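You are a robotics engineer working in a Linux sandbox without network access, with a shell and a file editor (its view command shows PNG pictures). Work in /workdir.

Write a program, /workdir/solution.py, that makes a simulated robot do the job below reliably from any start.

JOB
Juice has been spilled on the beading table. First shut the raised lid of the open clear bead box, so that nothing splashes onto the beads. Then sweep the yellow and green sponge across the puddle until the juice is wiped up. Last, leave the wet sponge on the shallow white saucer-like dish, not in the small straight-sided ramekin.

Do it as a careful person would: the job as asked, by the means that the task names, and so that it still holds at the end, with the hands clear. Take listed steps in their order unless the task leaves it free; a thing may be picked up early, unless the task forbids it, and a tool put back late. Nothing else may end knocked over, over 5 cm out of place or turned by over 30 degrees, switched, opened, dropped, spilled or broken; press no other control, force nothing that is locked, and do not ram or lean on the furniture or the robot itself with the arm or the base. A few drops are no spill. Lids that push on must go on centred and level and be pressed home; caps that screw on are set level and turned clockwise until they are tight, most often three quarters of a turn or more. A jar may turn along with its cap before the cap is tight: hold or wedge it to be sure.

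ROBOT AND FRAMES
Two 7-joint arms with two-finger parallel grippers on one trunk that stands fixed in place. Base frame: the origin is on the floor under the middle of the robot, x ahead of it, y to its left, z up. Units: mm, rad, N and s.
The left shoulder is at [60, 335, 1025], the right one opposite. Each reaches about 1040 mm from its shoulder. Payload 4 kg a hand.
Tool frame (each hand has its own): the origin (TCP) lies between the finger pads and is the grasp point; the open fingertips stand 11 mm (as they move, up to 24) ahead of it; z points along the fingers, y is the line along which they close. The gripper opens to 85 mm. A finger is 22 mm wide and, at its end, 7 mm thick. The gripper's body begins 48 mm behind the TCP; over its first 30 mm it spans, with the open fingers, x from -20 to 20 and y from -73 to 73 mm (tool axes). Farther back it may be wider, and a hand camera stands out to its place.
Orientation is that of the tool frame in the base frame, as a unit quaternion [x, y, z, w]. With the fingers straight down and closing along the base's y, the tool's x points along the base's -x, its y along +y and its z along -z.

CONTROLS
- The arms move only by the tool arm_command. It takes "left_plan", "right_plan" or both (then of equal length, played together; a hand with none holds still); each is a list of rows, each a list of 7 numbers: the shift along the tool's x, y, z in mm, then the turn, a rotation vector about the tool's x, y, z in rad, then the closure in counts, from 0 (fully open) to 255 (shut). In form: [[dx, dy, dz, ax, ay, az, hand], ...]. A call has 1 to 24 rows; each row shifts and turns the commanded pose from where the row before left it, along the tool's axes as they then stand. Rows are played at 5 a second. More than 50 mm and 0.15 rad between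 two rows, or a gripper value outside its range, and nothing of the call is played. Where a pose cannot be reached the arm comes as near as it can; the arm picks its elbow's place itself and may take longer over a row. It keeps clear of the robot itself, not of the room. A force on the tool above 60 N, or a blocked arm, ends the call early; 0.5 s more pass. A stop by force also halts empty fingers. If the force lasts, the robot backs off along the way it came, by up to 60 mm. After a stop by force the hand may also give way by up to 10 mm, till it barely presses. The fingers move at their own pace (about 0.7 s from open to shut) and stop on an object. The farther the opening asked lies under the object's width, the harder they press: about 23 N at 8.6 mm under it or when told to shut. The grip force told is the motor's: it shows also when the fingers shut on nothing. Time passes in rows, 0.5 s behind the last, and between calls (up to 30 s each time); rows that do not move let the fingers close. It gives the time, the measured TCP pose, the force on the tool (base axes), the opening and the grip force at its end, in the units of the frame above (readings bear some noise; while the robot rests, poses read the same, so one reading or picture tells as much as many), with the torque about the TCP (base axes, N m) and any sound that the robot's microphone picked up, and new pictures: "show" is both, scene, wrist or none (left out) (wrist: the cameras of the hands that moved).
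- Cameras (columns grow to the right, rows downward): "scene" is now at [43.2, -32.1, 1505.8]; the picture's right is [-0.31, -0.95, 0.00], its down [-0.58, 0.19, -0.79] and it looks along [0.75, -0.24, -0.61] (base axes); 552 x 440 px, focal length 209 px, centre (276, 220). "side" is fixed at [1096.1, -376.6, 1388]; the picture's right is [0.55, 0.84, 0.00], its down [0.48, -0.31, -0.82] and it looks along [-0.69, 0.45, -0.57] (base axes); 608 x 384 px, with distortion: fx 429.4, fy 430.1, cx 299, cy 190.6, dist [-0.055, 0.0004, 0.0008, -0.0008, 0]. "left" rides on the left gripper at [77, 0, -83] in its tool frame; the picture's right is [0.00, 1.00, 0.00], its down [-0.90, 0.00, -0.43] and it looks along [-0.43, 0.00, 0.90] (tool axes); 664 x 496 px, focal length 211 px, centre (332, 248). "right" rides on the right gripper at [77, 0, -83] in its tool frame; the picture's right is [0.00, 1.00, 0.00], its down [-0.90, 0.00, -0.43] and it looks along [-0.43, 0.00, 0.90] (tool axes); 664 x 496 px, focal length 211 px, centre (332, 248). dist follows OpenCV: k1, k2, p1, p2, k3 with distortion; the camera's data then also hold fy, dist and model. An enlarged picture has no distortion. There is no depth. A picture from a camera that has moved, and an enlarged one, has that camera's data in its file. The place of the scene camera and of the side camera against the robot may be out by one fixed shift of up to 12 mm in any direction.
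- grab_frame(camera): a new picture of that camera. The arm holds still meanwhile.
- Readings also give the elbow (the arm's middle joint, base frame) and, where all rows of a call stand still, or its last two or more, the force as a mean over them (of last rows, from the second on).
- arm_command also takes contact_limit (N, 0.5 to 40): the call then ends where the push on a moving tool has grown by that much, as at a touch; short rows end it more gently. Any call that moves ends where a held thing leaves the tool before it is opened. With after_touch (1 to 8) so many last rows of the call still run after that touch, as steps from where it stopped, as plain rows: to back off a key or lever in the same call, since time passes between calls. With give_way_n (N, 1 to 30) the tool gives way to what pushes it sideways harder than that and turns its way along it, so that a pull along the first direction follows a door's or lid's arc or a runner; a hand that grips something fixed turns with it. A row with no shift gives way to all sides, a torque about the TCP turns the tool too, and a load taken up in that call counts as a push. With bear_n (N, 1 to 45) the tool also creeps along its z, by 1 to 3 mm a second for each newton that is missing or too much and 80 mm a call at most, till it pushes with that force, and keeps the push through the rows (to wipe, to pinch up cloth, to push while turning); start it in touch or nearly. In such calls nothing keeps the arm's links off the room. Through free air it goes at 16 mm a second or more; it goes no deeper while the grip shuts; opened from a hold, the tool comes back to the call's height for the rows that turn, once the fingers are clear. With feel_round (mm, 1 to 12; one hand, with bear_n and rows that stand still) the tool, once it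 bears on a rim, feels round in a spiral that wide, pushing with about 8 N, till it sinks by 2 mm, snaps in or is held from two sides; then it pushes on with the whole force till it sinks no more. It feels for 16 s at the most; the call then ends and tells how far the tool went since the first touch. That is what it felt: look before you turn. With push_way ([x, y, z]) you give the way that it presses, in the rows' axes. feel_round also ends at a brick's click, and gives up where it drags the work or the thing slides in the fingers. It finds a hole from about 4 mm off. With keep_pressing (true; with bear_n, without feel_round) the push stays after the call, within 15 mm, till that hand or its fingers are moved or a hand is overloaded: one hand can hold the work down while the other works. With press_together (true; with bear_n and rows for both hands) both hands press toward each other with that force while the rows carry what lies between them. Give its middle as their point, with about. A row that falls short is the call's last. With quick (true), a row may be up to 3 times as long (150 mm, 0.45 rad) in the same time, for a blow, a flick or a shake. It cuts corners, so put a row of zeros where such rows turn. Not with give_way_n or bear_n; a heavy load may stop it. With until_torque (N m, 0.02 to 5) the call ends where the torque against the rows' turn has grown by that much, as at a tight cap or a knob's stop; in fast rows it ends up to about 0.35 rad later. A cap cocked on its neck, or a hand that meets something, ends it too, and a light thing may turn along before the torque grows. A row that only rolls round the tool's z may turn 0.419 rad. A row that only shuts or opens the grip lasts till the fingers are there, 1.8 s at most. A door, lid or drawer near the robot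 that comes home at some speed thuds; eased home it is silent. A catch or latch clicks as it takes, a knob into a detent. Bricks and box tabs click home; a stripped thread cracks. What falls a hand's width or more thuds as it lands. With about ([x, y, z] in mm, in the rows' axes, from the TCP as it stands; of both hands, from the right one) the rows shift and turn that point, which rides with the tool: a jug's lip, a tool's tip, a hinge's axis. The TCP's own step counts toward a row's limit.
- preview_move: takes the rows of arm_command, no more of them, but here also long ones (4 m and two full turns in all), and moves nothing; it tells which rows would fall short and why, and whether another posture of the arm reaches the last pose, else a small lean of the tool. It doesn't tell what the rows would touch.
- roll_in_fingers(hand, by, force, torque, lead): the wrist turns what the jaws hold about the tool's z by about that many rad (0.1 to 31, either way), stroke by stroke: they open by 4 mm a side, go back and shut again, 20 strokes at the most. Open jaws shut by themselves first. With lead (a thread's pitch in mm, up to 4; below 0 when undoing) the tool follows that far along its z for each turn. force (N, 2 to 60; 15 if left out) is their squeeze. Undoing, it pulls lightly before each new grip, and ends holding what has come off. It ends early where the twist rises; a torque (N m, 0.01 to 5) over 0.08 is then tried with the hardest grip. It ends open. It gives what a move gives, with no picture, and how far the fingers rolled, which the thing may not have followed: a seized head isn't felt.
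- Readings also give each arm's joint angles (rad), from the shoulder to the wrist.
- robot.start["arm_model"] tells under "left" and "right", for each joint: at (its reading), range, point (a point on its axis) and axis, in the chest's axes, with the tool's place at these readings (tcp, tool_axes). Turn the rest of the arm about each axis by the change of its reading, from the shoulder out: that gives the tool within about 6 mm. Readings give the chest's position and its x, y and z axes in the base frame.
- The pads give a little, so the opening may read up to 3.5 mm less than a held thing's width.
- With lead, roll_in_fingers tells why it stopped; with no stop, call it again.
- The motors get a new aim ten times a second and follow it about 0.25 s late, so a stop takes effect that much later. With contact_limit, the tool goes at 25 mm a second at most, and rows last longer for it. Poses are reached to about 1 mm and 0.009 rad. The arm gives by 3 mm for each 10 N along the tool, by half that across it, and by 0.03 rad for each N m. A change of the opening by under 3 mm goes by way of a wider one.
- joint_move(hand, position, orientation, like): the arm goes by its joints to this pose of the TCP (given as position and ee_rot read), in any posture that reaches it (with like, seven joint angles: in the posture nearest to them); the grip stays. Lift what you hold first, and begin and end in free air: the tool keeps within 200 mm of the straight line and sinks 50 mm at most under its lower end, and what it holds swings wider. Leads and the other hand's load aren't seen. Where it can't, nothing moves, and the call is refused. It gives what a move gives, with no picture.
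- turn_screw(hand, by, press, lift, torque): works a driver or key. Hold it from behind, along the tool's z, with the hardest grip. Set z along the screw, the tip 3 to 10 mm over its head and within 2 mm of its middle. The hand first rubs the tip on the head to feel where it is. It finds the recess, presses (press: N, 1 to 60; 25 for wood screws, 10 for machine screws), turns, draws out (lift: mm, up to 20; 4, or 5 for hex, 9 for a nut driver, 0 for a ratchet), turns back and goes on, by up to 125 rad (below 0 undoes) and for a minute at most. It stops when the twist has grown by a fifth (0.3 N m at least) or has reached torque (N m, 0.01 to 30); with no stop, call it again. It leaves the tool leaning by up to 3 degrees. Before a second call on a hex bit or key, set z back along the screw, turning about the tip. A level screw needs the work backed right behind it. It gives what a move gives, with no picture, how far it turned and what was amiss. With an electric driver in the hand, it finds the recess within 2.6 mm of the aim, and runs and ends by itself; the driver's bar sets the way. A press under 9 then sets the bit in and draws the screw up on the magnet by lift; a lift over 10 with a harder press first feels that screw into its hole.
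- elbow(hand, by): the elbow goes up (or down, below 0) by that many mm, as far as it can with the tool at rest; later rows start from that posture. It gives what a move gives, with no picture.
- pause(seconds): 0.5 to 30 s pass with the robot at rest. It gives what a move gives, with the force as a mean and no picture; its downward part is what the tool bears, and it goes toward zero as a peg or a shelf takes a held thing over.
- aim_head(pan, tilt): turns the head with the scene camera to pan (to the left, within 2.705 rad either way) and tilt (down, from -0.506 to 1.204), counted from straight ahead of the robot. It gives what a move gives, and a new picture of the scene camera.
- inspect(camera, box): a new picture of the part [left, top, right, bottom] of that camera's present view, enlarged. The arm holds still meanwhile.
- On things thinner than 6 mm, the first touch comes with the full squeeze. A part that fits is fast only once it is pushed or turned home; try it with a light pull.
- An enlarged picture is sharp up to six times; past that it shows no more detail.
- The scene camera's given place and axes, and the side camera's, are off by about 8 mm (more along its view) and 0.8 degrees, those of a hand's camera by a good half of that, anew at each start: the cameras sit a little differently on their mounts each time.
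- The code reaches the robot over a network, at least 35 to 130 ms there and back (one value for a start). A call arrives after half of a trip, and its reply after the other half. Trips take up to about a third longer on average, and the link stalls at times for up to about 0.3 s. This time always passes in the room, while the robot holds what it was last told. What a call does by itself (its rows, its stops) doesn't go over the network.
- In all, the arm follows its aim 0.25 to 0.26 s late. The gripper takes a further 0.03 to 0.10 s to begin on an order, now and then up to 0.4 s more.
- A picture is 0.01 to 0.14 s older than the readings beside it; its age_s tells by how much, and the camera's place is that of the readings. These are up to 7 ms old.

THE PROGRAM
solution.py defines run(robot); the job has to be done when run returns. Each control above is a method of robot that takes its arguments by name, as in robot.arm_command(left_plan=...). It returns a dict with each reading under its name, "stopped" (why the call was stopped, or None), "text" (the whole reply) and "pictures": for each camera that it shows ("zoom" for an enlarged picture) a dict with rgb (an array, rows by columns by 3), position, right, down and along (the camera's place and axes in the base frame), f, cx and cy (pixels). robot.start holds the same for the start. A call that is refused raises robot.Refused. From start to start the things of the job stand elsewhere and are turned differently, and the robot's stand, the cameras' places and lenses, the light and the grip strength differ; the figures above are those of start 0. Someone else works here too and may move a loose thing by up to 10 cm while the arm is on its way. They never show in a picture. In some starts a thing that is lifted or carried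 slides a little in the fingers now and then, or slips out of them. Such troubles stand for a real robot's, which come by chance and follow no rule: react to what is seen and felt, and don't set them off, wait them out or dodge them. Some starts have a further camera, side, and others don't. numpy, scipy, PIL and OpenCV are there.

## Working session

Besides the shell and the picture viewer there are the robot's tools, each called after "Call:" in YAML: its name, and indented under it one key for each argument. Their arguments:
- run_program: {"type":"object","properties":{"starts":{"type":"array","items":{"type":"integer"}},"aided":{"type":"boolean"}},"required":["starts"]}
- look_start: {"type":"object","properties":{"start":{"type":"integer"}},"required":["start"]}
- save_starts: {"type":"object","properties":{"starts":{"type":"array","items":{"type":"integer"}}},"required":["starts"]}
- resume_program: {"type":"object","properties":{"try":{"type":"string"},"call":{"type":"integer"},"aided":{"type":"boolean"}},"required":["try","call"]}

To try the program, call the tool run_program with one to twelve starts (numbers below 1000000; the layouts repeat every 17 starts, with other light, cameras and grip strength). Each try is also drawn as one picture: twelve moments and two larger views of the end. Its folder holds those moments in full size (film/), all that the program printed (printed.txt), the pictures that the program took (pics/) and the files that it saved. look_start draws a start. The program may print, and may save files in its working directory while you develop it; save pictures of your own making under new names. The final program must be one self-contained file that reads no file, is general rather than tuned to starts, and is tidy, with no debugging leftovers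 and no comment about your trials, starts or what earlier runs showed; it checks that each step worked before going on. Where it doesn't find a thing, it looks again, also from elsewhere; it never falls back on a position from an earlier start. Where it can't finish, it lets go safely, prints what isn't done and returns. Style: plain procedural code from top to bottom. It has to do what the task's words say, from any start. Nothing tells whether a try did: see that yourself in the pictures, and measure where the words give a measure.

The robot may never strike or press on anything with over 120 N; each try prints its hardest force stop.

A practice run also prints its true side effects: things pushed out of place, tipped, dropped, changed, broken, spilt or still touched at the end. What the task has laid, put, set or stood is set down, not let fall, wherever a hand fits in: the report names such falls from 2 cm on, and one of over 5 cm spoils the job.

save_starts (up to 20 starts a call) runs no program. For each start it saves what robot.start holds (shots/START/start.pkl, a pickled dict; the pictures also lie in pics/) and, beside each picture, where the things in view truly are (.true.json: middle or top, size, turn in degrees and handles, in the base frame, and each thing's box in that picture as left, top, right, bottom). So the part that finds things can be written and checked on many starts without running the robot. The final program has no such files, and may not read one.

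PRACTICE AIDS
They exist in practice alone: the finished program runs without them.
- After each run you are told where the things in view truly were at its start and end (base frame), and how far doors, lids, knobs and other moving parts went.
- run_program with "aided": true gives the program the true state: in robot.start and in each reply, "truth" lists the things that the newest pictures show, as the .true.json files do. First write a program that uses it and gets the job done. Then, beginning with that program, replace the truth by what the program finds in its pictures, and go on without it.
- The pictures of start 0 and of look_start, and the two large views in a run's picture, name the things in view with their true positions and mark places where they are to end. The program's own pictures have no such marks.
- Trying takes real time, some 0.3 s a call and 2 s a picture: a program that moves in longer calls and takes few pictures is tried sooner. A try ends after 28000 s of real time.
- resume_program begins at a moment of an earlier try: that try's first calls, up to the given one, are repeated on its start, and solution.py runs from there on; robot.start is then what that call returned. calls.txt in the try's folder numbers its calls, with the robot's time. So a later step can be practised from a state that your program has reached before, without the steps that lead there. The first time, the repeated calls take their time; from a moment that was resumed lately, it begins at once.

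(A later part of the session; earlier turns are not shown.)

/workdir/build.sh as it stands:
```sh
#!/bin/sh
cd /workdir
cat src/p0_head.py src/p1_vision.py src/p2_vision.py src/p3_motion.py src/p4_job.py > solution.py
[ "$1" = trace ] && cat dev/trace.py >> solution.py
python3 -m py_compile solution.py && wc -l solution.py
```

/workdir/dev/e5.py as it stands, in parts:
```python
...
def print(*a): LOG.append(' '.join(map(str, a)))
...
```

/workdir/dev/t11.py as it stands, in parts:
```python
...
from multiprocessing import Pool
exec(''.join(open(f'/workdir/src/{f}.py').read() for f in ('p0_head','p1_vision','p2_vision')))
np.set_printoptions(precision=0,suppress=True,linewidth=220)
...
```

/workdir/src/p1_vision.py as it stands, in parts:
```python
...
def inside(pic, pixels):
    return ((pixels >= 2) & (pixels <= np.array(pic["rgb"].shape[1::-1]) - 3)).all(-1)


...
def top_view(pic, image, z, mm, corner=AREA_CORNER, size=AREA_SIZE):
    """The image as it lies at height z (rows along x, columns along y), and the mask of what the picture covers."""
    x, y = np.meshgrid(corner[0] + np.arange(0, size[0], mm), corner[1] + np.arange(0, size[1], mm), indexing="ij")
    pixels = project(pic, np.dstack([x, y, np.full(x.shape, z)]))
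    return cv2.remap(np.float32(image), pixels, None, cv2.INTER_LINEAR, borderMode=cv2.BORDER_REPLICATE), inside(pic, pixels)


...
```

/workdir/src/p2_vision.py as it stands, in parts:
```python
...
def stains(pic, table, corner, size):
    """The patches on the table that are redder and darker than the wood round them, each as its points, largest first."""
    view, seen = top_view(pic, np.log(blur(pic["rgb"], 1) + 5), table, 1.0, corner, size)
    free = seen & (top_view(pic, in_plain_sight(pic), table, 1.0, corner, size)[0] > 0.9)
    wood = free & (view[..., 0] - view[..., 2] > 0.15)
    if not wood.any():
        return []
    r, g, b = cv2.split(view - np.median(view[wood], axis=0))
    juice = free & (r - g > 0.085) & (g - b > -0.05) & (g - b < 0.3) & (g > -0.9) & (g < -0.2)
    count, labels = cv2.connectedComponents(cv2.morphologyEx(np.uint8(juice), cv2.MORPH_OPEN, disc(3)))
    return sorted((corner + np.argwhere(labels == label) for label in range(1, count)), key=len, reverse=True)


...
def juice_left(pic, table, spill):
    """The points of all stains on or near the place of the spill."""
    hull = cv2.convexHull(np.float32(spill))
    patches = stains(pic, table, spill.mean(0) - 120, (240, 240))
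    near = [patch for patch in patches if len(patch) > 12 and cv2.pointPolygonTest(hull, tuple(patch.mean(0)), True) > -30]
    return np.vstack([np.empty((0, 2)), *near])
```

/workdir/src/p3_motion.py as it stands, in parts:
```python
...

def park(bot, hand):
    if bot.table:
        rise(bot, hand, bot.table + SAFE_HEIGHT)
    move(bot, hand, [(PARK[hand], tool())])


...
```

View /tmp/a.png

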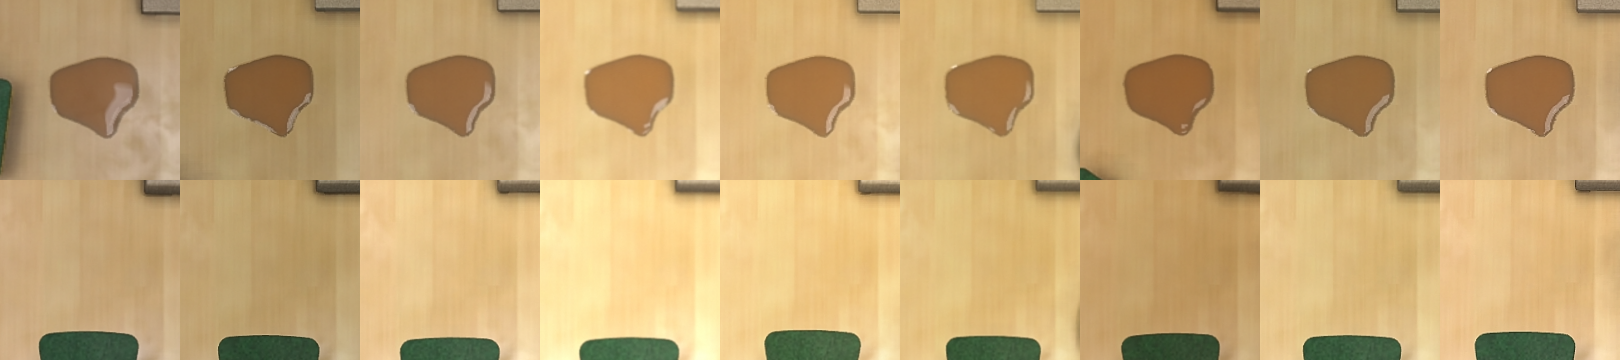

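Call:
run_program:
  starts: [2,3,6]
  aided: true

```text
start 2: the program ran to its end; ended at 267 s after 155 calls; force stops 0; side effects: none; picture: runs/017_start2/film.png
truly, at the start (base frame, mm): far bead box lid middle [771.0, 55.0, 864.0], turned to 100.0 degrees (shut 0.0, open 115.0); sponge middle [495.0, -80.0, 756.0]; repair dish middle [526.0, -210.0, 752.0], turned -177.0 degrees
truly, at the end (base frame, mm): far bead box lid middle [772.0, 159.0, 778.0], turned to -0.0 degrees (shut 0.0, open 115.0); sponge middle [703.0, -99.0, 756.0]; repair dish middle [526.0, -210.0, 752.0], turned -177.0 degrees; short bracelet bar middle [552.0, 602.0, 803.0], turned -142.0 degrees; bracelet price sign middle [562.0, 598.0, 804.0], turned -142.0 degrees; silver link middle [848.0, 556.0, 1078.0], turned to -0.1 degrees (shut 0.0, open 75.0); blue link middle [686.0, 667.0, 908.0], turned to 0.0 degrees (shut 0.0, open 75.0); blue link middle [650.0, 675.0, 886.0], turned to 0.0 degrees (shut 0.0, open 75.0); near bead box lid middle [743.0, 348.0, 778.0], turned to -0.0 degrees (shut 0.0, open 115.0)
truly, parts that move: far bead box lid turns from 0 (shut) to 115 (open) degrees: 100 at the start, -0 to 100 on the way, -0 at the end; silver link turns from 0 (shut) to 75 (open) degrees: -0.1 at the start, -0.1 to -0.1 on the way, -0.1 at the end; blue link turns from 0 (shut) to 75 (open) degrees: 0 at the start, 0 to 0 on the way, 0 at the end; blue link turns from 0 (shut) to 75 (open) degrees: 0 at the start, 0 to 0 on the way, 0 at the end; near bead box lid turns from 0 (shut) to 115 (open) degrees: -0 at the start, -0 to -0 on the way, -0 at the end; blue link turns from 0 (shut) to 75 (open) degrees: 0 at the start,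 0 to 0 on the way, 0 at the end
TEST no dish
leave_on_dish: the dish is not in sight, so the sponge was put down for a look from above
leave_on_dish: the dish is not in sight, so the sponge was put down for a look from above
leave_on_dish: the dish is not in sight, so the sponge was put down for a look from above
leave_on_dish: the dish is not in sight, so the sponge was put down for a look from above
leave_on_dish: the dish is not in sight, so the sponge was put down for a look from above
leave_on_dish: the dish is not in sight, so the sponge was put down for a look from above
Not done: leaving the sponge on the dish

start 3: the program ran to its end; ended at 91 s after 64 calls; force stops 0; side effects: sponge was laid on the spill, not wiped over it; picture: runs/017_start3/film.png
truly, at the start (base frame, mm): far bead box lid middle [871.0, 55.0, 864.0], turned to 100.0 degrees (shut 0.0, open 115.0); sponge middle [633.0, 68.0, 756.0]; repair dish middle [678.0, -272.0, 752.0], turned 105.0 degrees
truly, at the end (base frame, mm): far bead box lid middle [871.0, 55.0, 864.0], turned to 100.0 degrees (shut 0.0, open 115.0); sponge middle [633.0, 68.0, 756.0]; repair dish middle [678.0, -272.0, 752.0], turned 105.0 degrees; short bracelet bar middle [652.0, 602.0, 803.0], turned -142.0 degrees; bracelet price sign middle [662.0, 598.0, 804.0], turned -142.0 degrees
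truly, parts that move: far bead box lid turns from 0 (shut) to 115 (open) degrees: 100 at the start, 100 to 100 on the way, 100 at the end; near bead box lid turns from 0 (shut) to 115 (open) degrees: -0 at the start, -0 to -0 on the way, -0 at the end; blue link turns from 0 (shut) to 75 (open) degrees: 0 at the start, 0 to 0 on the way, 0 at the end; blue link turns from 0 (shut) to 75 (open) degrees: 0 at the start, 0 to 0 on the way, 0 at the end; blue link turns from 0 (shut) to 75 (open) degrees: 0 at the start, 0 to 0 on the way, 0 at the end; blue link turns from 0 (shut) to 75 (open) degrees: 0 at the start, 0 to 0 on the way, 0 at the end
TEST no box
shut_lid: no open box is in sight
shut_lid: no open box is in sight
shut_lid: no open box is in sight
shut_lid: no open box is in sight
Not done: shutting the lid
Not done: wiping up the juice
Not done: leaving the sponge on the dish

start 6: the program ran to its end; ended at 148 s after 84 calls; force stops 0; side effects: sponge was laid on the spill, not wiped over it; picture: runs/017_start6/film.png
truly, at the start (base frame, mm): far bead box lid middle [871.0, 5.0, 864.0], turned to 100.0 degrees (shut 0.0, open 115.0); sponge middle [664.0, -62.0, 756.0]; repair dish middle [798.0, -314.0, 752.0], turned 80.0 degrees
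truly, at the end (base frame, mm): far bead box lid middle [873.0, 110.0, 778.0], turned to -0.0 degrees (shut 0.0, open 115.0); sponge middle [664.0, -62.0, 756.0]; repair dish middle [798.0, -314.0, 752.0], turned 80.0 degrees; short bracelet bar middle [652.0, 552.0, 803.0], turned -142.0 degrees; bracelet price sign middle [662.0, 548.0, 804.0], turned -142.0 degrees
truly, parts that move: far bead box lid turns from 0 (shut) to 115 (open) degrees: 100 at the start, -0 to 100 on the way, -0 at the end; near bead box lid turns from 0 (shut) to 115 (open) degrees: -0 at the start, -0 to -0 on the way, -0 at the end
TEST no puddle
wipe_up: the puddle is not in sight
wipe_up: the puddle is not in sight
wipe_up: the puddle is not in sight
wipe_up: the puddle is not in sight
wipe_up: the puddle is not in sight
wipe_up: the puddle is not in sight
wipe_up: the puddle is not in sight
wipe_up: the puddle is not in sight
Not done: wiping up the juice
Not done: leaving the sponge on the dish
```

```bash
cd /workdir && ./build.sh && (python3 -m pyflakes solution.py 2>/dev/null; python3 - <<'E'
import re,ast
s=open('/workdir/solution.py').read()
names=[n.name for n in ast.parse(s).body if isinstance(n,ast.FunctionDef)]+[t.id for n in ast.parse(s).body if isinstance(n,ast.Assign) for x in n.targets for t in ast.walk(x) if isinstance(t,ast.Name)]
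print('used once:',[n for n in names if len(re.findall(r'\b'+n+r'\b',s))<2])
print('long lines:',[(i+1,len(l)) for i,l in enumerate(s.split('\n')) if len(l)>120])
print('3 blank:',[s[:m.start()].count('\n') for m in re.finditer(r'\n\n\n\n',s)])
print(re.findall(r'.*(?:open\(|truth|pickle|TEST|trial).*',s))
E
) && sed -n '1,42p' solution.py && sed -n '/step 1: the lid/,$p' solution.py
```

```text
745 solution.py
used once: ['run']
long lines: [(86, 125), (312, 122), (334, 123)]
3 blank: [241, 414]
[]
"""Shut the open bead box, wipe up the juice with the sponge and leave the sponge on the dish.

The left hand shuts the lid and the right hand works the sponge. Lengths are in mm, angles in degrees.
A box is [x, y, table height, yaw of its hinge]; the box lies to the left of that heading.
"""
from types import SimpleNamespace

import cv2
import numpy as np
from scipy.optimize import minimize
from scipy.spatial.transform import Rotation

UP = np.array([0.0, 0.0, 1.0])
SHOULDER = {"left": np.array([60.0, 335.0, 1025.0]), "right": np.array([60.0, -335.0, 1025.0])}
PARK = {"left": np.array([480.0, 360.0, 1140.0]), "right": np.array([480.0, -360.0, 1140.0])}
PARK_JOINTS = [0.0, 0.3, 0.0, 1.25, 0.0, 1.6, 0.0]                      # elbow up, joints far from their limits
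AREA_CORNER, AREA_SIZE = np.array([350.0, -600.0]), (800.0, 1200.0)     # what the arms can reach
CAMERA_MOUNT = np.array([77.0, 0.0, -83.0])                             # in the tool frame
ABOVE_FINGERS = [141, 0, 523, 285]                                      # of a hand camera's picture
SURVEY_HEIGHT = 1240.0                                                  # of a hand camera, over the floor

# Sizes of the things.
CELL, DIVIDER_TOP = 42.3, 35.0
LID_LENGTH, LID_WIDTH, HINGE_HEIGHT, LID_TOP = 258.0, 173.0, 37.0, 39.5
SPONGE_LENGTH, SPONGE_WIDTH, SPONGE_HEIGHT = 92.0, 62.0, 31.0
DISH_RADIUS, DISH_HEIGHT = 55.0, 23.0


# Closures of the fingers. The sponge is soft: a harder grip would crush it and squeeze it out sideways.
OPEN, ROUND_SPONGE, ROUND_LID, GRIP, SHUT = 0, 33, 95, 130, 255

# The hand at work: its lean, where its pads and tips then are from the TCP, and the TCP's heights over the table.
GRIP_TILT, PAD_AHEAD, FINGERTIP_DROP = 30.0, 5.5, 26.4
CARRY_HEIGHT, SAFE_HEIGHT = 74.0, 190.0


def require(condition, trouble):
    """End the present try at a step where a check fails."""
    if not condition:
        raise RuntimeError(trouble)

# ---------------------------------------------------------------- geometry of pictures
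# ---------------------------------------------------------------- step 1: the lid

def survey_boxes(bot):
    """Look for the open box, from more places if need be. Gives the box and its lid's angle, or None."""
    for x, y in ((660, 110), (620, 310), (580, 20)):
        pics = [with_ridges(look_from(bot, "left", [x, y + side, SURVEY_HEIGHT], 20)) for side in (100, -100)]
        bot.table = bot.table or table_height(*pics)
        found = bot.table and find_open_box(pics, bot.table)
        if found:
            return found
    return None


def far_end(box):
    """1 where the hinge heads away from the robot, -1 where it heads toward it."""
    return 1 if heading(box[3])[0] > 0 else -1


def round_lid(box, angle):
    """The pose with one finger on each side of the lid's near end; as it sinks, the lid rests on the lower finger."""
    side = far_end(box)
    turn = tool(box[3] + 90 * (1 - side), 50, side * np.clip((90 - angle) / 2, -10, 40))
    tip = lid_point(box, angle, side * (26 - LID_LENGTH / 2), 140)
    return tip - turn.apply([0, -side * 30.5 * np.clip((70 - angle) / 40, 0, 1), 19]), turn


def lower_lid(bot, box, angle):
    """Take the lid between the fingers and ease it down till it is nearly shut."""
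    place, turn = round_lid(box, angle)
    move(bot, "left", [(place - turn.apply([0, 0, 110]), turn)])
    pics = [with_ridges(look(bot, "left", ABOVE_FINGERS))]
    seen = find_open_box(pics, bot.table)
    now = seen[0] if seen else fit_grid(pics, box)
    require(grid_score(pics, now) > 0.25 and np.linalg.norm(now[:2] - box[:2]) < 12, "the box is not where it was")
    bot.box = box
    require(move(bot, "left", [(place, turn)], step=15, contact_limit=5), "the fingers met something beside the lid")
    bot.closure["left"] = ROUND_LID
    arc = [round_lid(box, a) for a in np.linspace(angle - 5, 8, 19)]
    require(move(bot, "left", arc, step=15, contact_limit=12), "the lid does not give way")


def leave_box(bot):
    """Where the left hand is down at the box, draw it out past the lid's near end and lift it."""
    place = pose(bot, "left")[0]
    if bot.box is not None and place[2] < bot.table + HINGE_HEIGHT + LID_WIDTH:
        inward = far_end(bot.box) * heading(bot.box[3])
        depth = (place - bot.box[:3]) @ inward + LID_LENGTH / 2 + 48
        shift(bot, "left", -max(depth, 0) * inward, step=5)
        rise(bot, "left", bot.table + 145)


def lid_is_down(bot):
    """Whether the lid's edges show lying on the box rather than raised. Notes where the box stands now."""
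    leave_box(bot)
    for offset in ([-150, 40], [-100, -20], [-180, 100]):
        pics = [with_ridges(look_from(bot, "left", [*(bot.box[:2] + offset), bot.table + 440], 20))]
        box = fit_grid(pics, bot.box)
        if grid_score(pics, box) > 0.3:
            bot.box = np.array([*box[:2], *bot.box[2:]])
            raised = max(lid_score(pics, box, angle) for angle in np.arange(50.0, 119.0))
            if lid_score(pics, box, 0, "thin") > raised:
                return True
    return False


def press_lid(bot):
    """Press the lid home near its catch. The touch has to come at a shut lid's height, and tells the table's."""
    turn = tool(tilt=GRIP_TILT)
    touch = lid_point(bot.box, 0, -60 * far_end(bot.box), 150) - turn.apply([0, 0, 24])
    touch[2] = bot.table + LID_TOP + FINGERTIP_DROP
    bot.closure["left"] = SHUT
    move(bot, "left", [(touch + 70 * UP, turn), (touch + 25 * UP, turn)])
    touched = not move(bot, "left", [(touch - 15 * UP, turn)], step=4, contact_limit=6)
    error = pose(bot, "left")[0][2] - touch[2]
    rise(bot, "left", bot.table + SAFE_HEIGHT)
    require(touched and abs(error) < 10, "the lid does not lie at a shut lid's height")
    bot.table += error


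def shut_lid(bot):
    if bot.box is None or not lid_is_down(bot):
        get_ready(bot)
        found = survey_boxes(bot)
        require(found, "no open box is in sight")
        lower_lid(bot, *found)
        require(lid_is_down(bot), "the lid is still up")
    press_lid(bot)
    bot.closure["left"] = OPEN
    park(bot, "left")


# ---------------------------------------------------------------- holding the sponge

def survey_table(bot):
    """Look down on the table for the sponge, the dish and the puddle. Gives the sponge's top and yaw."""
    sponge = dish = None
    for x, y in ((620, -100), (620, -330), (580, 60), (720, -200)):
        pic = look_from(bot, "right", [x, y, bot.table + 510], 10)
        sponge = sponge or find_sponge(pic, bot.table)
        if dish is None:
            dish = find_dish(pic, bot.table)
        if bot.spill is None:
            bot.spill = bot.juice = find_puddle(pic, bot.table)
        if sponge and dish is not None and bot.spill is not None:
            break
    require(sponge, "the sponge is not in sight")
    require(bot.spill is not None, "the puddle is not in sight")
    bot.dish = dish
    return sponge


def holding(bot):
    """Whether the sponge sits well in the hand: the farther it slides out, the less the fingers feel of it."""
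    return bot.closure["right"] == GRIP and bot.last["right_gripper_force"] > 3.5


def lower_sponge(bot):
    """Lower the sponge till it touches. Gives whether it did."""
    depth = pose(bot, "right")[0][2] - bot.table - FINGERTIP_DROP + 4
    return not shift(bot, "right", -depth * UP, step=4, contact_limit=2)


def put_down(bot):
    """Where the fingers are closed, set down what they hold and let go."""
    if bot.closure["right"] == GRIP:
        lower_sponge(bot)
        set_fingers(bot, "right", ROUND_SPONGE)
        shift(bot, "right", 60 * UP, step=10)


def box_distance(box, point):
    offset = [(point[:2] - box[:2]) @ heading(box[3] + turn)[:2] for turn in (0, 90)]
    return np.linalg.norm(np.maximum(np.abs(offset) - [LID_LENGTH / 2, LID_WIDTH / 2], 0))


def grip_pose(middle, yaw, z):
    """The pose at height z for a sponge with this middle, heading along it away from the shoulder."""
    away = middle - SHOULDER["right"]
    bearing = np.degrees(np.arctan2(away[1], away[0]))
    yaw = bearing + (yaw - bearing + 90) % 180 - 90
    return np.array([*middle[:2], z]) - PAD_AHEAD * heading(yaw), tool(yaw, GRIP_TILT)


def hover_over_sponge(bot):
    """Follow the sponge till it is seen to lie right under the hand. Gives the middle of its top and its yaw."""
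    rise(bot, "right", bot.table + SAFE_HEIGHT)
    top, yaw = survey_table(bot)
    bot.closure["right"] = ROUND_SPONGE
    move(bot, "right", [grip_pose(top, yaw, bot.table + SAFE_HEIGHT)])
    for _ in range(5):
        move(bot, "right", [grip_pose(top, yaw, max(top[2], bot.table + SPONGE_HEIGHT) + 60)])
        seen = find_sponge(look(bot, "right"), bot.table)
        require(seen, "the sponge is not where it was")
        steady = np.linalg.norm(seen[0][:2] - top[:2]) < 3
        top, yaw = seen
        if steady:
            break
    if top[2] < bot.table + SPONGE_HEIGHT + 12:
        top[2] = bot.table + SPONGE_HEIGHT
    return top, yaw


def pick_up_sponge(bot):
    """Grip the sponge gently by its sides and lift it a little. Beside the box, a finger keeps close to the sponge."""
    put_down(bot)
    top, yaw = hover_over_sponge(bot)
    boxward = min(heading(yaw + 90), heading(yaw - 90), key=lambda side: box_distance(bot.box, top + side))
    tight = box_distance(bot.box, top + boxward * SPONGE_WIDTH / 2) < 28
    for aside in (3.5, 6, 1.5, 8) if tight else (0,):
        middle = top - aside * boxward
        rise(bot, "right", top[2] + 35)
        move(bot, "right", [grip_pose(middle, yaw, top[2] + 35)], step=15)
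        move(bot, "right", [grip_pose(middle, yaw, top[2] - 2)], step=5, contact_limit=4)
        down = pose(bot, "right")[0][2] < top[2] + 6
        if down:
            break
    require(down, "the fingers met something beside the sponge")
    set_fingers(bot, "right", GRIP)
    require(holding(bot), "the fingers closed on nothing")
    bot.held = PAD_AHEAD * heading(0)
    rise(bot, "right", max(bot.table + CARRY_HEIGHT, top[2] + 12))
    if tight:
        shift(bot, "right", -25 * boxward)
    require(holding(bot), "the sponge slips")


def carry(bot, goal):
    """Carry the sponge low, round the box, till its middle is over the goal and the hand heads straight ahead."""
    start, turn = pose(bot, "right")
    yaw = np.degrees(np.arctan2(*turn.apply([1, 0, 0])[1::-1]))
    end = np.array([*goal[:2], bot.table + CARRY_HEIGHT]) - bot.held
    way = []
    for t in np.linspace(0, 1, int(np.linalg.norm(end - start) / 25) + 2)[:-1]:
        place = np.array([*(start + t * (end - start))[:2], max(start[2], end[2])])
        outward = np.array([*(place[:2] - bot.box[:2]), 0])
        while box_distance(bot.box, place) < 80:
            place += 2 * outward / np.linalg.norm(outward)
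        way.append((place, tool(yaw * (1 - t), GRIP_TILT)))
    move(bot, "right", way + [(end, tool(0, GRIP_TILT))], step=30)
    require(holding(bot), "the sponge slips")


def watch(bot):
    """Note how the sponge sits in the hand and where the dish is now. Gives the picture and whether the dish shows."""
    pic = look(bot, "right")
    held = held_offset(pic, pose(bot, "right")[0])
    if held is not None and np.linalg.norm(held) < SPONGE_LENGTH / 2:
        bot.held = held
    dish = None if bot.dish is None else find_dish(pic, bot.table, 0.65, bot.dish[:2] - 180, (360, 360))
    if dish is not None:
        bot.dish = dish
    return pic, dish is not None


def dish_is_under(pic, table, point, within):
    """Whether the bits of rim that show beside the sponge belong to a dish about this point."""
    dish = find_dish(pic, table, 0.45, point[:2] - 80, (160, 160))
    return dish is not None and np.linalg.norm(dish[:2] - point[:2]) < within


# ---------------------------------------------------------------- step 2: the juice

def stroke_end(bot, x, edge, side):
    """Where a stroke toward that side ends: past the juice's edge, as far as the box and the dish leave room."""
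    for past in np.arange(SPONGE_WIDTH / 2, 12 - SPONGE_WIDTH / 2, -2.0):
        end = np.array([x, edge + side * past])
        flank = end + np.outer([-1, 0, 1], [SPONGE_LENGTH / 2, 0]) + [0, side * SPONGE_WIDTH / 2]
        clear_of_dish = bot.dish is None or np.linalg.norm(flank - bot.dish[:2], axis=1).min() > DISH_RADIUS + 20
        if clear_of_dish and min(box_distance(bot.box, point) for point in flank) > 15:
            break
    return end


def sweep(bot, x, right, left):
    """Set the sponge down beside the juice and sweep it to and fro between these two edges with a light push."""
    carry(bot, stroke_end(bot, x, left, 1))
    require(lower_sponge(bot), "the sponge did not touch the table")
    for edge, side in ((right, -1), (left, 1)) * 2:
        watch(bot)
        place, turn = pose(bot, "right")
        end = np.array([*stroke_end(bot, x, edge, side), place[2]]) - bot.held
        move(bot, "right", [(end, tool(0, GRIP_TILT))], step=10, bear_n=3, push_way=turn.inv().apply(-UP).tolist())
        require(holding(bot), "the sponge slips")
    rise(bot, "right", bot.table + CARRY_HEIGHT)


def wipe_up(bot):
    if not holding(bot):
        pick_up_sponge(bot)
    rise(bot, "right", bot.table + CARRY_HEIGHT)
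    (near, right), (far, left) = bot.juice.min(0), bot.juice.max(0)
    middle, swath = (bot.spill[:, 0].min() + bot.spill[:, 0].max()) / 2, SPONGE_LENGTH - 8
    first, last = min(near + swath / 2, middle), max(far - swath / 2, middle)
    for x in np.linspace(first, last, int(np.ceil((last - first) / swath)) + 1):
        sweep(bot, x, right, left)
    carry(bot, [bot.spill[:, 0].min() - 85, bot.spill[:, 1].mean()])
    bot.juice = juice_left(watch(bot)[0], bot.table, bot.spill)
    require(len(bot.juice) == 0, "juice is left on the table")


# ---------------------------------------------------------------- step 3: the dish

def centre_over_dish(bot):
    """Look at the dish from just behind till it is seen to stay put, then bring the sponge over it. False if lost."""
    steady = 0
    for _ in range(5):
        before = bot.dish
        for offset in ([-35, 0], [-20, 90]):
            carry(bot, before[:2] + offset)
            if watch(bot)[1]:
                break
        else:
            return False
        steady = steady + 1 if np.linalg.norm(bot.dish - before) < 5 else 0
        if steady:
            carry(bot, bot.dish)
            if steady > 1 or dish_is_under(look(bot, "right"), bot.table, bot.dish, 6):
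                return True
    return False


def leave_on_dish(bot):
    if not holding(bot):
        pick_up_sponge(bot)
    centred = bot.dish is not None and centre_over_dish(bot)
    if not centred:
        carry(bot, bot.spill.mean(0))
    put_down(bot)
    require(centred, "the dish is not in sight, so the sponge was put down for a look from above")
    pic = look(bot, "right")
    sponge = find_sponge(pic, bot.table)
    require(sponge and dish_is_under(pic, bot.table, sponge[0], 18), "the sponge does not lie in the dish's middle")


# ---------------------------------------------------------------- the job

def clear_hands(bot):
    """Set down what is still held and bring both hands away from the table."""
    put_down(bot)
    leave_box(bot)
    park(bot, "right")
    park(bot, "left")


def attempt(bot, step, tries):
    """Try a step till its checks pass. Gives whether they did."""
    for _ in range(tries):
        try:
            step(bot)
            return True
        except (RuntimeError, bot.robot.Refused) as trouble:
            print(f"{step.__name__}: {trouble}")
    return False


def run(robot):
    bot = SimpleNamespace(robot=robot, last=robot.start, closure={"left": OPEN, "right": OPEN},
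                          camera_shift={hand: camera_shift(robot.start, hand) for hand in ("left", "right")},
                          table=None, box=None, dish=None, spill=None, juice=None, held=None)
    shut = attempt(bot, shut_lid, 4)
    wiped = shut and attempt(bot, wipe_up, 8)
    laid = (wiped or holding(bot)) and attempt(bot, leave_on_dish, 6)
    clear = attempt(bot, clear_hands, 2)
    for done, what in ((shut, "shutting the lid"), (wiped, "wiping up the juice"),
                       (laid, "leaving the sponge on the dish"), (clear, "clearing the hands")):
        if not done:
            print(f"Not done: {what}")
```

```bash
cd /workdir && python3 - <<'E'
import re
def edit(p,*pairs):
    s=open(p).read()
    for a,b in pairs:
        assert a in s,(p,a)
        s=s.replace(a,b)
    open(p,'w').write(s)
edit('src/p0_head.py',
 ('SHOULDER = {"left": np.array([60.0, 335.0, 1025.0]), "right": np.array([60.0, -335.0, 1025.0])}','RIGHT_SHOULDER = np.array([60.0, -335.0, 1025.0])'),
 ('55.0, 23.0\n\n\n','55.0, 23.0\n\n'))
edit('src/p1_vision.py',
 ('''    return cv2.remap(np.float32(image), pixels, None, cv2.INTER_LINEAR, borderMode=cv2.BORDER_REPLICATE), inside(pic, pixels)
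''','''    view = cv2.remap(np.float32(image), pixels, None, cv2.INTER_LINEAR, borderMode=cv2.BORDER_REPLICATE)
    return view, inside(pic, pixels)
'''))
edit('src/p2_vision.py',
 ('"""The patches on the table that are redder and darker than the wood round them, each as its points, largest first."""',
  '"""The points of each patch on the table that is redder and darker than the wood round it, largest first."""'),
 ('''    near = [patch for patch in patches if len(patch) > 12 and cv2.pointPolygonTest(hull, tuple(patch.mean(0)), True) > -30]
''','''    near = [patch for patch in patches
            if len(patch) > 12 and cv2.pointPolygonTest(hull, tuple(patch.mean(0)), True) > -30]
'''))
edit('src/p3_motion.py',
 ('def park(bot, hand):\n','def park(bot, hand):\n    """Lift the hand and bring it aside."""\n'))
edit('src/p4_job.py',
 ('SHOULDER["right"]','RIGHT_SHOULDER'),
 ('def shut_lid(bot):\n','def shut_lid(bot):\n    """Lower the lid unless it is seen to be down already, and press it home."""\n'),
 ('def wipe_up(bot):\n','def wipe_up(bot):\n    """Sweep the juice lane by lane, then draw the sponge back and look for what is left."""\n'),
 ('def leave_on_dish(bot):\n','def leave_on_dish(bot):\n    """Set the sponge down in the dish and see that it lies in the middle."""\n'),
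 ('def box_distance(box, point):\n','def box_distance(box, point):\n    """How far the point is from the box\'s outline, seen from above."""\n'),
 ('def run(robot):\n','def run(robot):\n    """Do the three steps in their order. bot carries the newest readings and what has been found so far."""\n'))
for f in ('p0_head','p1_vision','p2_vision','p3_motion','p4_job'):
    p=f'src/{f}.py'; s=open(p).read().strip('\n')+'\n'
    open(p,'w').write(s if f=='p0_head' else '\n\n'+s)
E
./build.sh && python3 - <<'E'
import re
s=open('/workdir/solution.py').read()
print([(i+1,len(l)) for i,l in enumerate(s.split('\n')) if len(l)>120], '\n\n\n\n' in s, re.findall(r'\n(\n*)# ------',s))
E
grep -n '#' solution.py | cut -c1-140; md5sum solution.py; cp solution.py dev/final_candidate.py
```

```text
751 solution.py
[] False ['\n\n', '\n\n', '\n\n', '\n\n', '\n\n', '\n\n', '\n\n', '\n\n', '\n\n']
16:PARK_JOINTS = [0.0, 0.3, 0.0, 1.25, 0.0, 1.6, 0.0]                      # elbow up, joints far from their limits
17:AREA_CORNER, AREA_SIZE = np.array([350.0, -600.0]), (800.0, 1200.0)     # what the arms can reach
18:CAMERA_MOUNT = np.array([77.0, 0.0, -83.0])                             # in the tool frame
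19:ABOVE_FINGERS = [141, 0, 523, 285]                                      # of a hand camera's picture
20:SURVEY_HEIGHT = 1240.0                                                  # of a hand camera, over the floor
22:# Sizes of the things.
28:# Closures of the fingers. The sponge is soft: a harder grip would crush it and squeeze it out sideways.
31:# The hand at work: its lean, where its pads and tips then are from the TCP, and the TCP's heights over the table.
42:# ---------------------------------------------------------------- geometry of pictures
139:# ---------------------------------------------------------------- the clear box: thin grey lines
246:# ---------------------------------------------------------------- sponge, dish and juice: by colour and size
339:# ---------------------------------------------------------------- moving and looking
420:# ---------------------------------------------------------------- step 1: the lid
512:# ---------------------------------------------------------------- holding the sponge
642:# ---------------------------------------------------------------- step 2: the juice
683:# ---------------------------------------------------------------- step 3: the dish
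718:# ---------------------------------------------------------------- the job
85447a7179b0d778f3a98daa93a47286  solution.py
```

Call:
run_program:
  starts: [51009,73110,120201,250813,333315,408014,512344,777776,901000]

```text
start 51009: the program ran to its end; ended at 114 s after 51 calls; force stops 0; side effects: none; picture: runs/018_start51009/film.png
truly, at the start (base frame, mm): far bead box lid middle [821.0, 55.0, 864.0], turned to 100.0 degrees (shut 0.0, open 115.0); sponge middle [562.0, -43.0, 756.0]; repair dish middle [632.0, -234.0, 752.0], turned -108.0 degrees
truly, at the end (base frame, mm): far bead box lid middle [821.0, 157.0, 778.0], turned to -0.0 degrees (shut 0.0, open 115.0); sponge middle [628.0, -237.0, 779.0]; repair dish middle [632.0, -234.0, 752.0], turned -108.0 degrees; short bracelet bar middle [602.0, 602.0, 803.0], turned -142.0 degrees; bracelet price sign middle [612.0, 598.0, 804.0], turned -142.0 degrees; aqua bead middle [673.0, 338.0, 749.0], turned -98.0 degrees; aqua bead middle [673.0, 326.0, 749.0], turned -109.0 degrees; aqua bead middle [687.0, 338.0, 749.0], turned 11.0 degrees; aqua bead middle [687.0, 328.0, 749.0], turned 172.0 degrees; aqua bead middle [685.0, 312.0, 749.0], turned 0.0 degrees; aqua bead middle [685.0, 297.0, 749.0], turned -35.0 degrees
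truly, parts that move: far bead box lid turns from 0 (shut) to 115 (open) degrees: 100 at the start, -0 to 100 on the way, -0 at the end; near bead box lid turns from 0 (shut) to 115 (open) degrees: -0 at the start, -0 to -0 on the way, -0 at the end

start 73110: the program ran to its end; ended at 122 s after 54 calls; force stops 0; side effects: none; picture: runs/018_start73110/film.png
truly, at the start (base frame, mm): far bead box lid middle [821.0, 55.0, 864.0], turned to 100.0 degrees (shut 0.0, open 115.0); sponge middle [547.0, 158.0, 756.0]; repair dish middle [586.0, -217.0, 752.0], turned -116.0 degrees
truly, at the end (base frame, mm): far bead box lid middle [823.0, 160.0, 778.0], turned to -0.0 degrees (shut 0.0, open 115.0); sponge middle [585.0, -216.0, 779.0]; repair dish middle [586.0, -217.0, 752.0], turned -116.0 degrees; short bracelet bar middle [602.0, 602.0, 803.0], turned -142.0 degrees; bracelet price sign middle [612.0, 598.0, 804.0], turned -142.0 degrees; aqua bead middle [673.0, 326.0, 749.0], turned -109.0 degrees; aqua bead middle [685.0, 312.0, 749.0], turned 0.0 degrees; aqua bead middle [685.0, 297.0, 749.0], turned -35.0 degrees; aqua bead middle [686.0, 285.0, 749.0], turned 71.0 degrees
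truly, parts that move: far bead box lid turns from 0 (shut) to 115 (open) degrees: 100 at the start, -0 to 100 on the way, -0 at the end; near bead box lid turns from 0 (shut) to 115 (open) degrees: -0 at the start, -0 to -0 on the way, -0 at the end

start 120201: the program ran to its end; ended at 116 s after 53 calls; force stops 0; side effects: none; picture: runs/018_start120201/film.png
truly, at the start (base frame, mm): far bead box lid middle [771.0, 105.0, 864.0], turned to 100.0 degrees (shut 0.0, open 115.0); sponge middle [597.0, -26.0, 756.0]; repair dish middle [693.0, -222.0, 752.0], turned -79.0 degrees
truly, at the end (base frame, mm): far bead box lid middle [771.0, 207.0, 778.0], turned to -0.0 degrees (shut 0.0, open 115.0); sponge middle [691.0, -222.0, 779.0]; repair dish middle [693.0, -222.0, 752.0], turned -79.0 degrees; aqua bead middle [649.0, 321.0, 749.0], turned -119.0 degrees; short bracelet bar middle [552.0, 652.0, 803.0], turned -142.0 degrees; grey bead middle [668.0, 274.0, 748.0], turned -60.0 degrees; grey bead middle [658.0, 254.0, 748.0], turned -5.0 degrees; grey bead middle [669.0, 254.0, 748.0], turned 36.0 degrees; near bead box lid middle [743.0, 398.0, 778.0], turned to -0.0 degrees (shut 0.0, open 115.0)
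truly, parts that move: far bead box lid turns from 0 (shut) to 115 (open) degrees: 100 at the start, -0 to 100 on the way, -0 at the end; near bead box lid turns from 0 (shut) to 115 (open) degrees: -0 at the start, -0 to -0 on the way, -0 at the end

start 250813: the program ran to its end; ended at 117 s after 53 calls; force stops 0; side effects: none; picture: runs/018_start250813/film.png
truly, at the start (base frame, mm): far bead box lid middle [821.0, 105.0, 864.0], turned to 100.0 degrees (shut 0.0, open 115.0); sponge middle [631.0, 57.0, 756.0]; repair dish middle [584.0, -203.0, 752.0], turned -92.0 degrees
truly, at the end (base frame, mm): far bead box lid middle [822.0, 210.0, 778.0], turned to -0.0 degrees (shut 0.0, open 115.0); sponge middle [582.0, -204.0, 779.0]; repair dish middle [584.0, -203.0, 752.0], turned -92.0 degrees; short bracelet bar middle [602.0, 652.0, 803.0], turned -142.0 degrees
truly, parts that move: far bead box lid turns from 0 (shut) to 115 (open) degrees: 100 at the start, -0 to 100 on the way, -0 at the end; near bead box lid turns from 0 (shut) to 115 (open) degrees: -0 at the start, -0 to -0 on the way, -0 at the end

start 333315: the program ran to its end; ended at 117 s after 52 calls; force stops 0; side effects: none; picture: runs/018_start333315/film.png
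truly, at the start (base frame, mm): far bead box lid middle [871.0, 5.0, 864.0], turned to 100.0 degrees (shut 0.0, open 115.0); sponge middle [627.0, 17.0, 756.0]; repair dish middle [651.0, -255.0, 752.0], turned -155.0 degrees
truly, at the end (base frame, mm): far bead box lid middle [872.0, 110.0, 778.0], turned to -0.0 degrees (shut 0.0, open 115.0); sponge middle [649.0, -254.0, 779.0]; repair dish middle [651.0, -255.0, 752.0], turned -155.0 degrees; short bracelet bar middle [652.0, 552.0, 803.0], turned -142.0 degrees; bracelet price sign middle [662.0, 548.0, 804.0], turned -142.0 degrees
truly, parts that move: far bead box lid turns from 0 (shut) to 115 (open) degrees: 100 at the start, -0 to 100 on the way, -0 at the end; near bead box lid turns from 0 (shut) to 115 (open) degrees: -0 at the start, -0 to -0 on the way, -0 at the end

start 408014: the program ran to its end; ended at 118 s after 53 calls; force stops 0; side effects: none; picture: runs/018_start408014/film.png
truly, at the start (base frame, mm): far bead box lid middle [821.0, 55.0, 864.0], turned to 100.0 degrees (shut 0.0, open 115.0); sponge middle [587.0, -116.0, 756.0]; repair dish middle [583.0, -269.0, 752.0], turned 4.0 degrees
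truly, at the end (base frame, mm): far bead box lid middle [822.0, 160.0, 778.0], turned to -0.0 degrees (shut 0.0, open 115.0); sponge middle [581.0, -269.0, 779.0]; repair dish middle [583.0, -269.0, 752.0], turned 4.0 degrees; short bracelet bar middle [602.0, 602.0, 803.0], turned -142.0 degrees; bracelet price sign middle [612.0, 598.0, 804.0], turned -142.0 degrees; aqua bead middle [685.0, 312.0, 749.0], turned 0.0 degrees; aqua bead middle [685.0, 297.0, 749.0], turned -35.0 degrees; aqua bead middle [686.0, 285.0, 749.0], turned 71.0 degrees
truly, parts that move: far bead box lid turns from 0 (shut) to 115 (open) degrees: 100 at the start, -0 to 100 on the way, -0 at the end; near bead box lid turns from 0 (shut) to 115 (open) degrees: -0 at the start, -0 to -0 on the way, -0 at the end; tool drawer slides from 0 (shut) to 340 (open) mm: 0 at the start, 0 to 0 on the way, 0 at the end

start 512344: the program ran to its end; ended at 118 s after 53 calls; force stops 0; side effects: none; picture: runs/018_start512344/film.png
truly, at the start (base frame, mm): far bead box lid middle [871.0, 106.0, 864.0], turned to 100.0 degrees (shut 0.0, open 115.0); sponge middle [643.0, 110.0, 756.0]; repair dish middle [652.0, -215.0, 752.0], turned 176.0 degrees
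truly, at the end (base frame, mm): far bead box lid middle [872.0, 210.0, 778.0], turned to -0.0 degrees (shut 0.0, open 115.0); sponge middle [651.0, -216.0, 779.0]; repair dish middle [652.0, -215.0, 752.0], turned 176.0 degrees
truly, parts that move: far bead box lid turns from 0 (shut) to 115 (open) degrees: 100 at the start, -0 to 100 on the way, -0 at the end; near bead box lid turns from 0 (shut) to 115 (open) degrees: -0 at the start, -0 to -0 on the way, -0 at the end; tool drawer slides from 0 (shut) to 340 (open) mm: 0 at the start, 0 to 0 on the way, 0 at the end

start 777776: the program ran to its end; ended at 114 s after 51 calls; force stops 0; side effects: none; picture: runs/018_start777776/film.png
truly, at the start (base frame, mm): far bead box lid middle [821.0, 55.0, 864.0], turned to 100.0 degrees (shut 0.0, open 115.0); sponge middle [562.0, -43.0, 756.0]; repair dish middle [632.0, -234.0, 752.0], turned -108.0 degrees
truly, at the end (base frame, mm): far bead box lid middle [822.0, 160.0, 778.0], turned to -0.0 degrees (shut 0.0, open 115.0); sponge middle [628.0, -233.0, 779.0]; repair dish middle [632.0, -234.0, 752.0], turned -108.0 degrees; short bracelet bar middle [602.0, 602.0, 803.0], turned -142.0 degrees; bracelet price sign middle [612.0, 598.0, 804.0], turned -142.0 degrees; aqua bead middle [685.0, 312.0, 749.0], turned 0.0 degrees; aqua bead middle [685.0, 297.0, 749.0], turned -35.0 degrees; aqua bead middle [686.0, 285.0, 749.0], turned 71.0 degrees
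truly, parts that move: far bead box lid turns from 0 (shut) to 115 (open) degrees: 100 at the start, -0 to 100 on the way, -0 at the end; near bead box lid turns from 0 (shut) to 115 (open) degrees: -0 at the start, -0 to -0 on the way, -0 at the end

start 901000: the program ran to its end; ended at 115 s after 53 calls; force stops 0; side effects: none; picture: runs/018_start901000/film.png
truly, at the start (base frame, mm): far bead box lid middle [771.0, 5.0, 864.0], turned to 100.0 degrees (shut 0.0, open 115.0); sponge middle [666.0, -31.0, 756.0]; repair dish middle [537.0, -231.0, 752.0], turned 115.0 degrees
truly, at the end (base frame, mm): far bead box lid middle [771.0, 109.0, 778.0], turned to -0.0 degrees (shut 0.0, open 115.0); sponge middle [536.0, -231.0, 779.0]; repair dish middle [537.0, -231.0, 752.0], turned 115.0 degrees; short bracelet bar middle [552.0, 552.0, 803.0], turned -142.0 degrees; bracelet price sign middle [562.0, 548.0, 804.0], turned -142.0 degrees; silver link middle [848.0, 506.0, 1078.0], turned to -0.1 degrees (shut 0.0, open 75.0); blue link middle [686.0, 617.0, 908.0], turned to 0.0 degrees (shut 0.0, open 75.0); blue link middle [650.0, 625.0, 886.0], turned to 0.0 degrees (shut 0.0, open 75.0); navy blue bead middle [632.0, 324.0, 748.0], turned -158.0 degrees; aqua bead middle [623.0, 288.0, 749.0], turned -98.0 degrees; navy blue bead middle [631.0, 304.0, 748.0], turned 42.0 degrees; aqua bead middle [623.0, 276.0, 749.0], turned -109.0 degrees; blue link middle [723.0, 636.0, 924.0], turned to 0.0 degrees (shut 0.0, open 75.0); navy blue bead middle [642.0, 314.0, 748.0], turned 71.0 degrees; aqua bead middle [637.0, 288.0, 749.0], turned 11.0 degrees; blue link middle [622.0, 649.0, 857.0], turned to 0.0 degrees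 (shut 0.0, open 75.0)
truly, parts that move: far bead box lid turns from 0 (shut) to 115 (open) degrees: 100 at the start, -0 to 100 on the way, -0 at the end; silver link turns from 0 (shut) to 75 (open) degrees: -0.1 at the start, -0.1 to -0.1 on the way, -0.1 at the end; blue link turns from 0 (shut) to 75 (open) degrees: 0 at the start, 0 to 0 on the way, 0 at the end; blue link turns from 0 (shut) to 75 (open) degrees: 0 at the start, 0 to 0 on the way, 0 at the end; blue link turns from 0 (shut) to 75 (open) degrees: 0 at the start, 0 to 0 on the way, 0 at the end; blue link turns from 0 (shut) to 75 (open) degrees: 0 at the start, 0 to 0 on the way, 0 at the end; near bead box lid turns from 0 (shut) to 115 (open) degrees: -0 at the start, -0 to -0 on the way, -0 at the end
```

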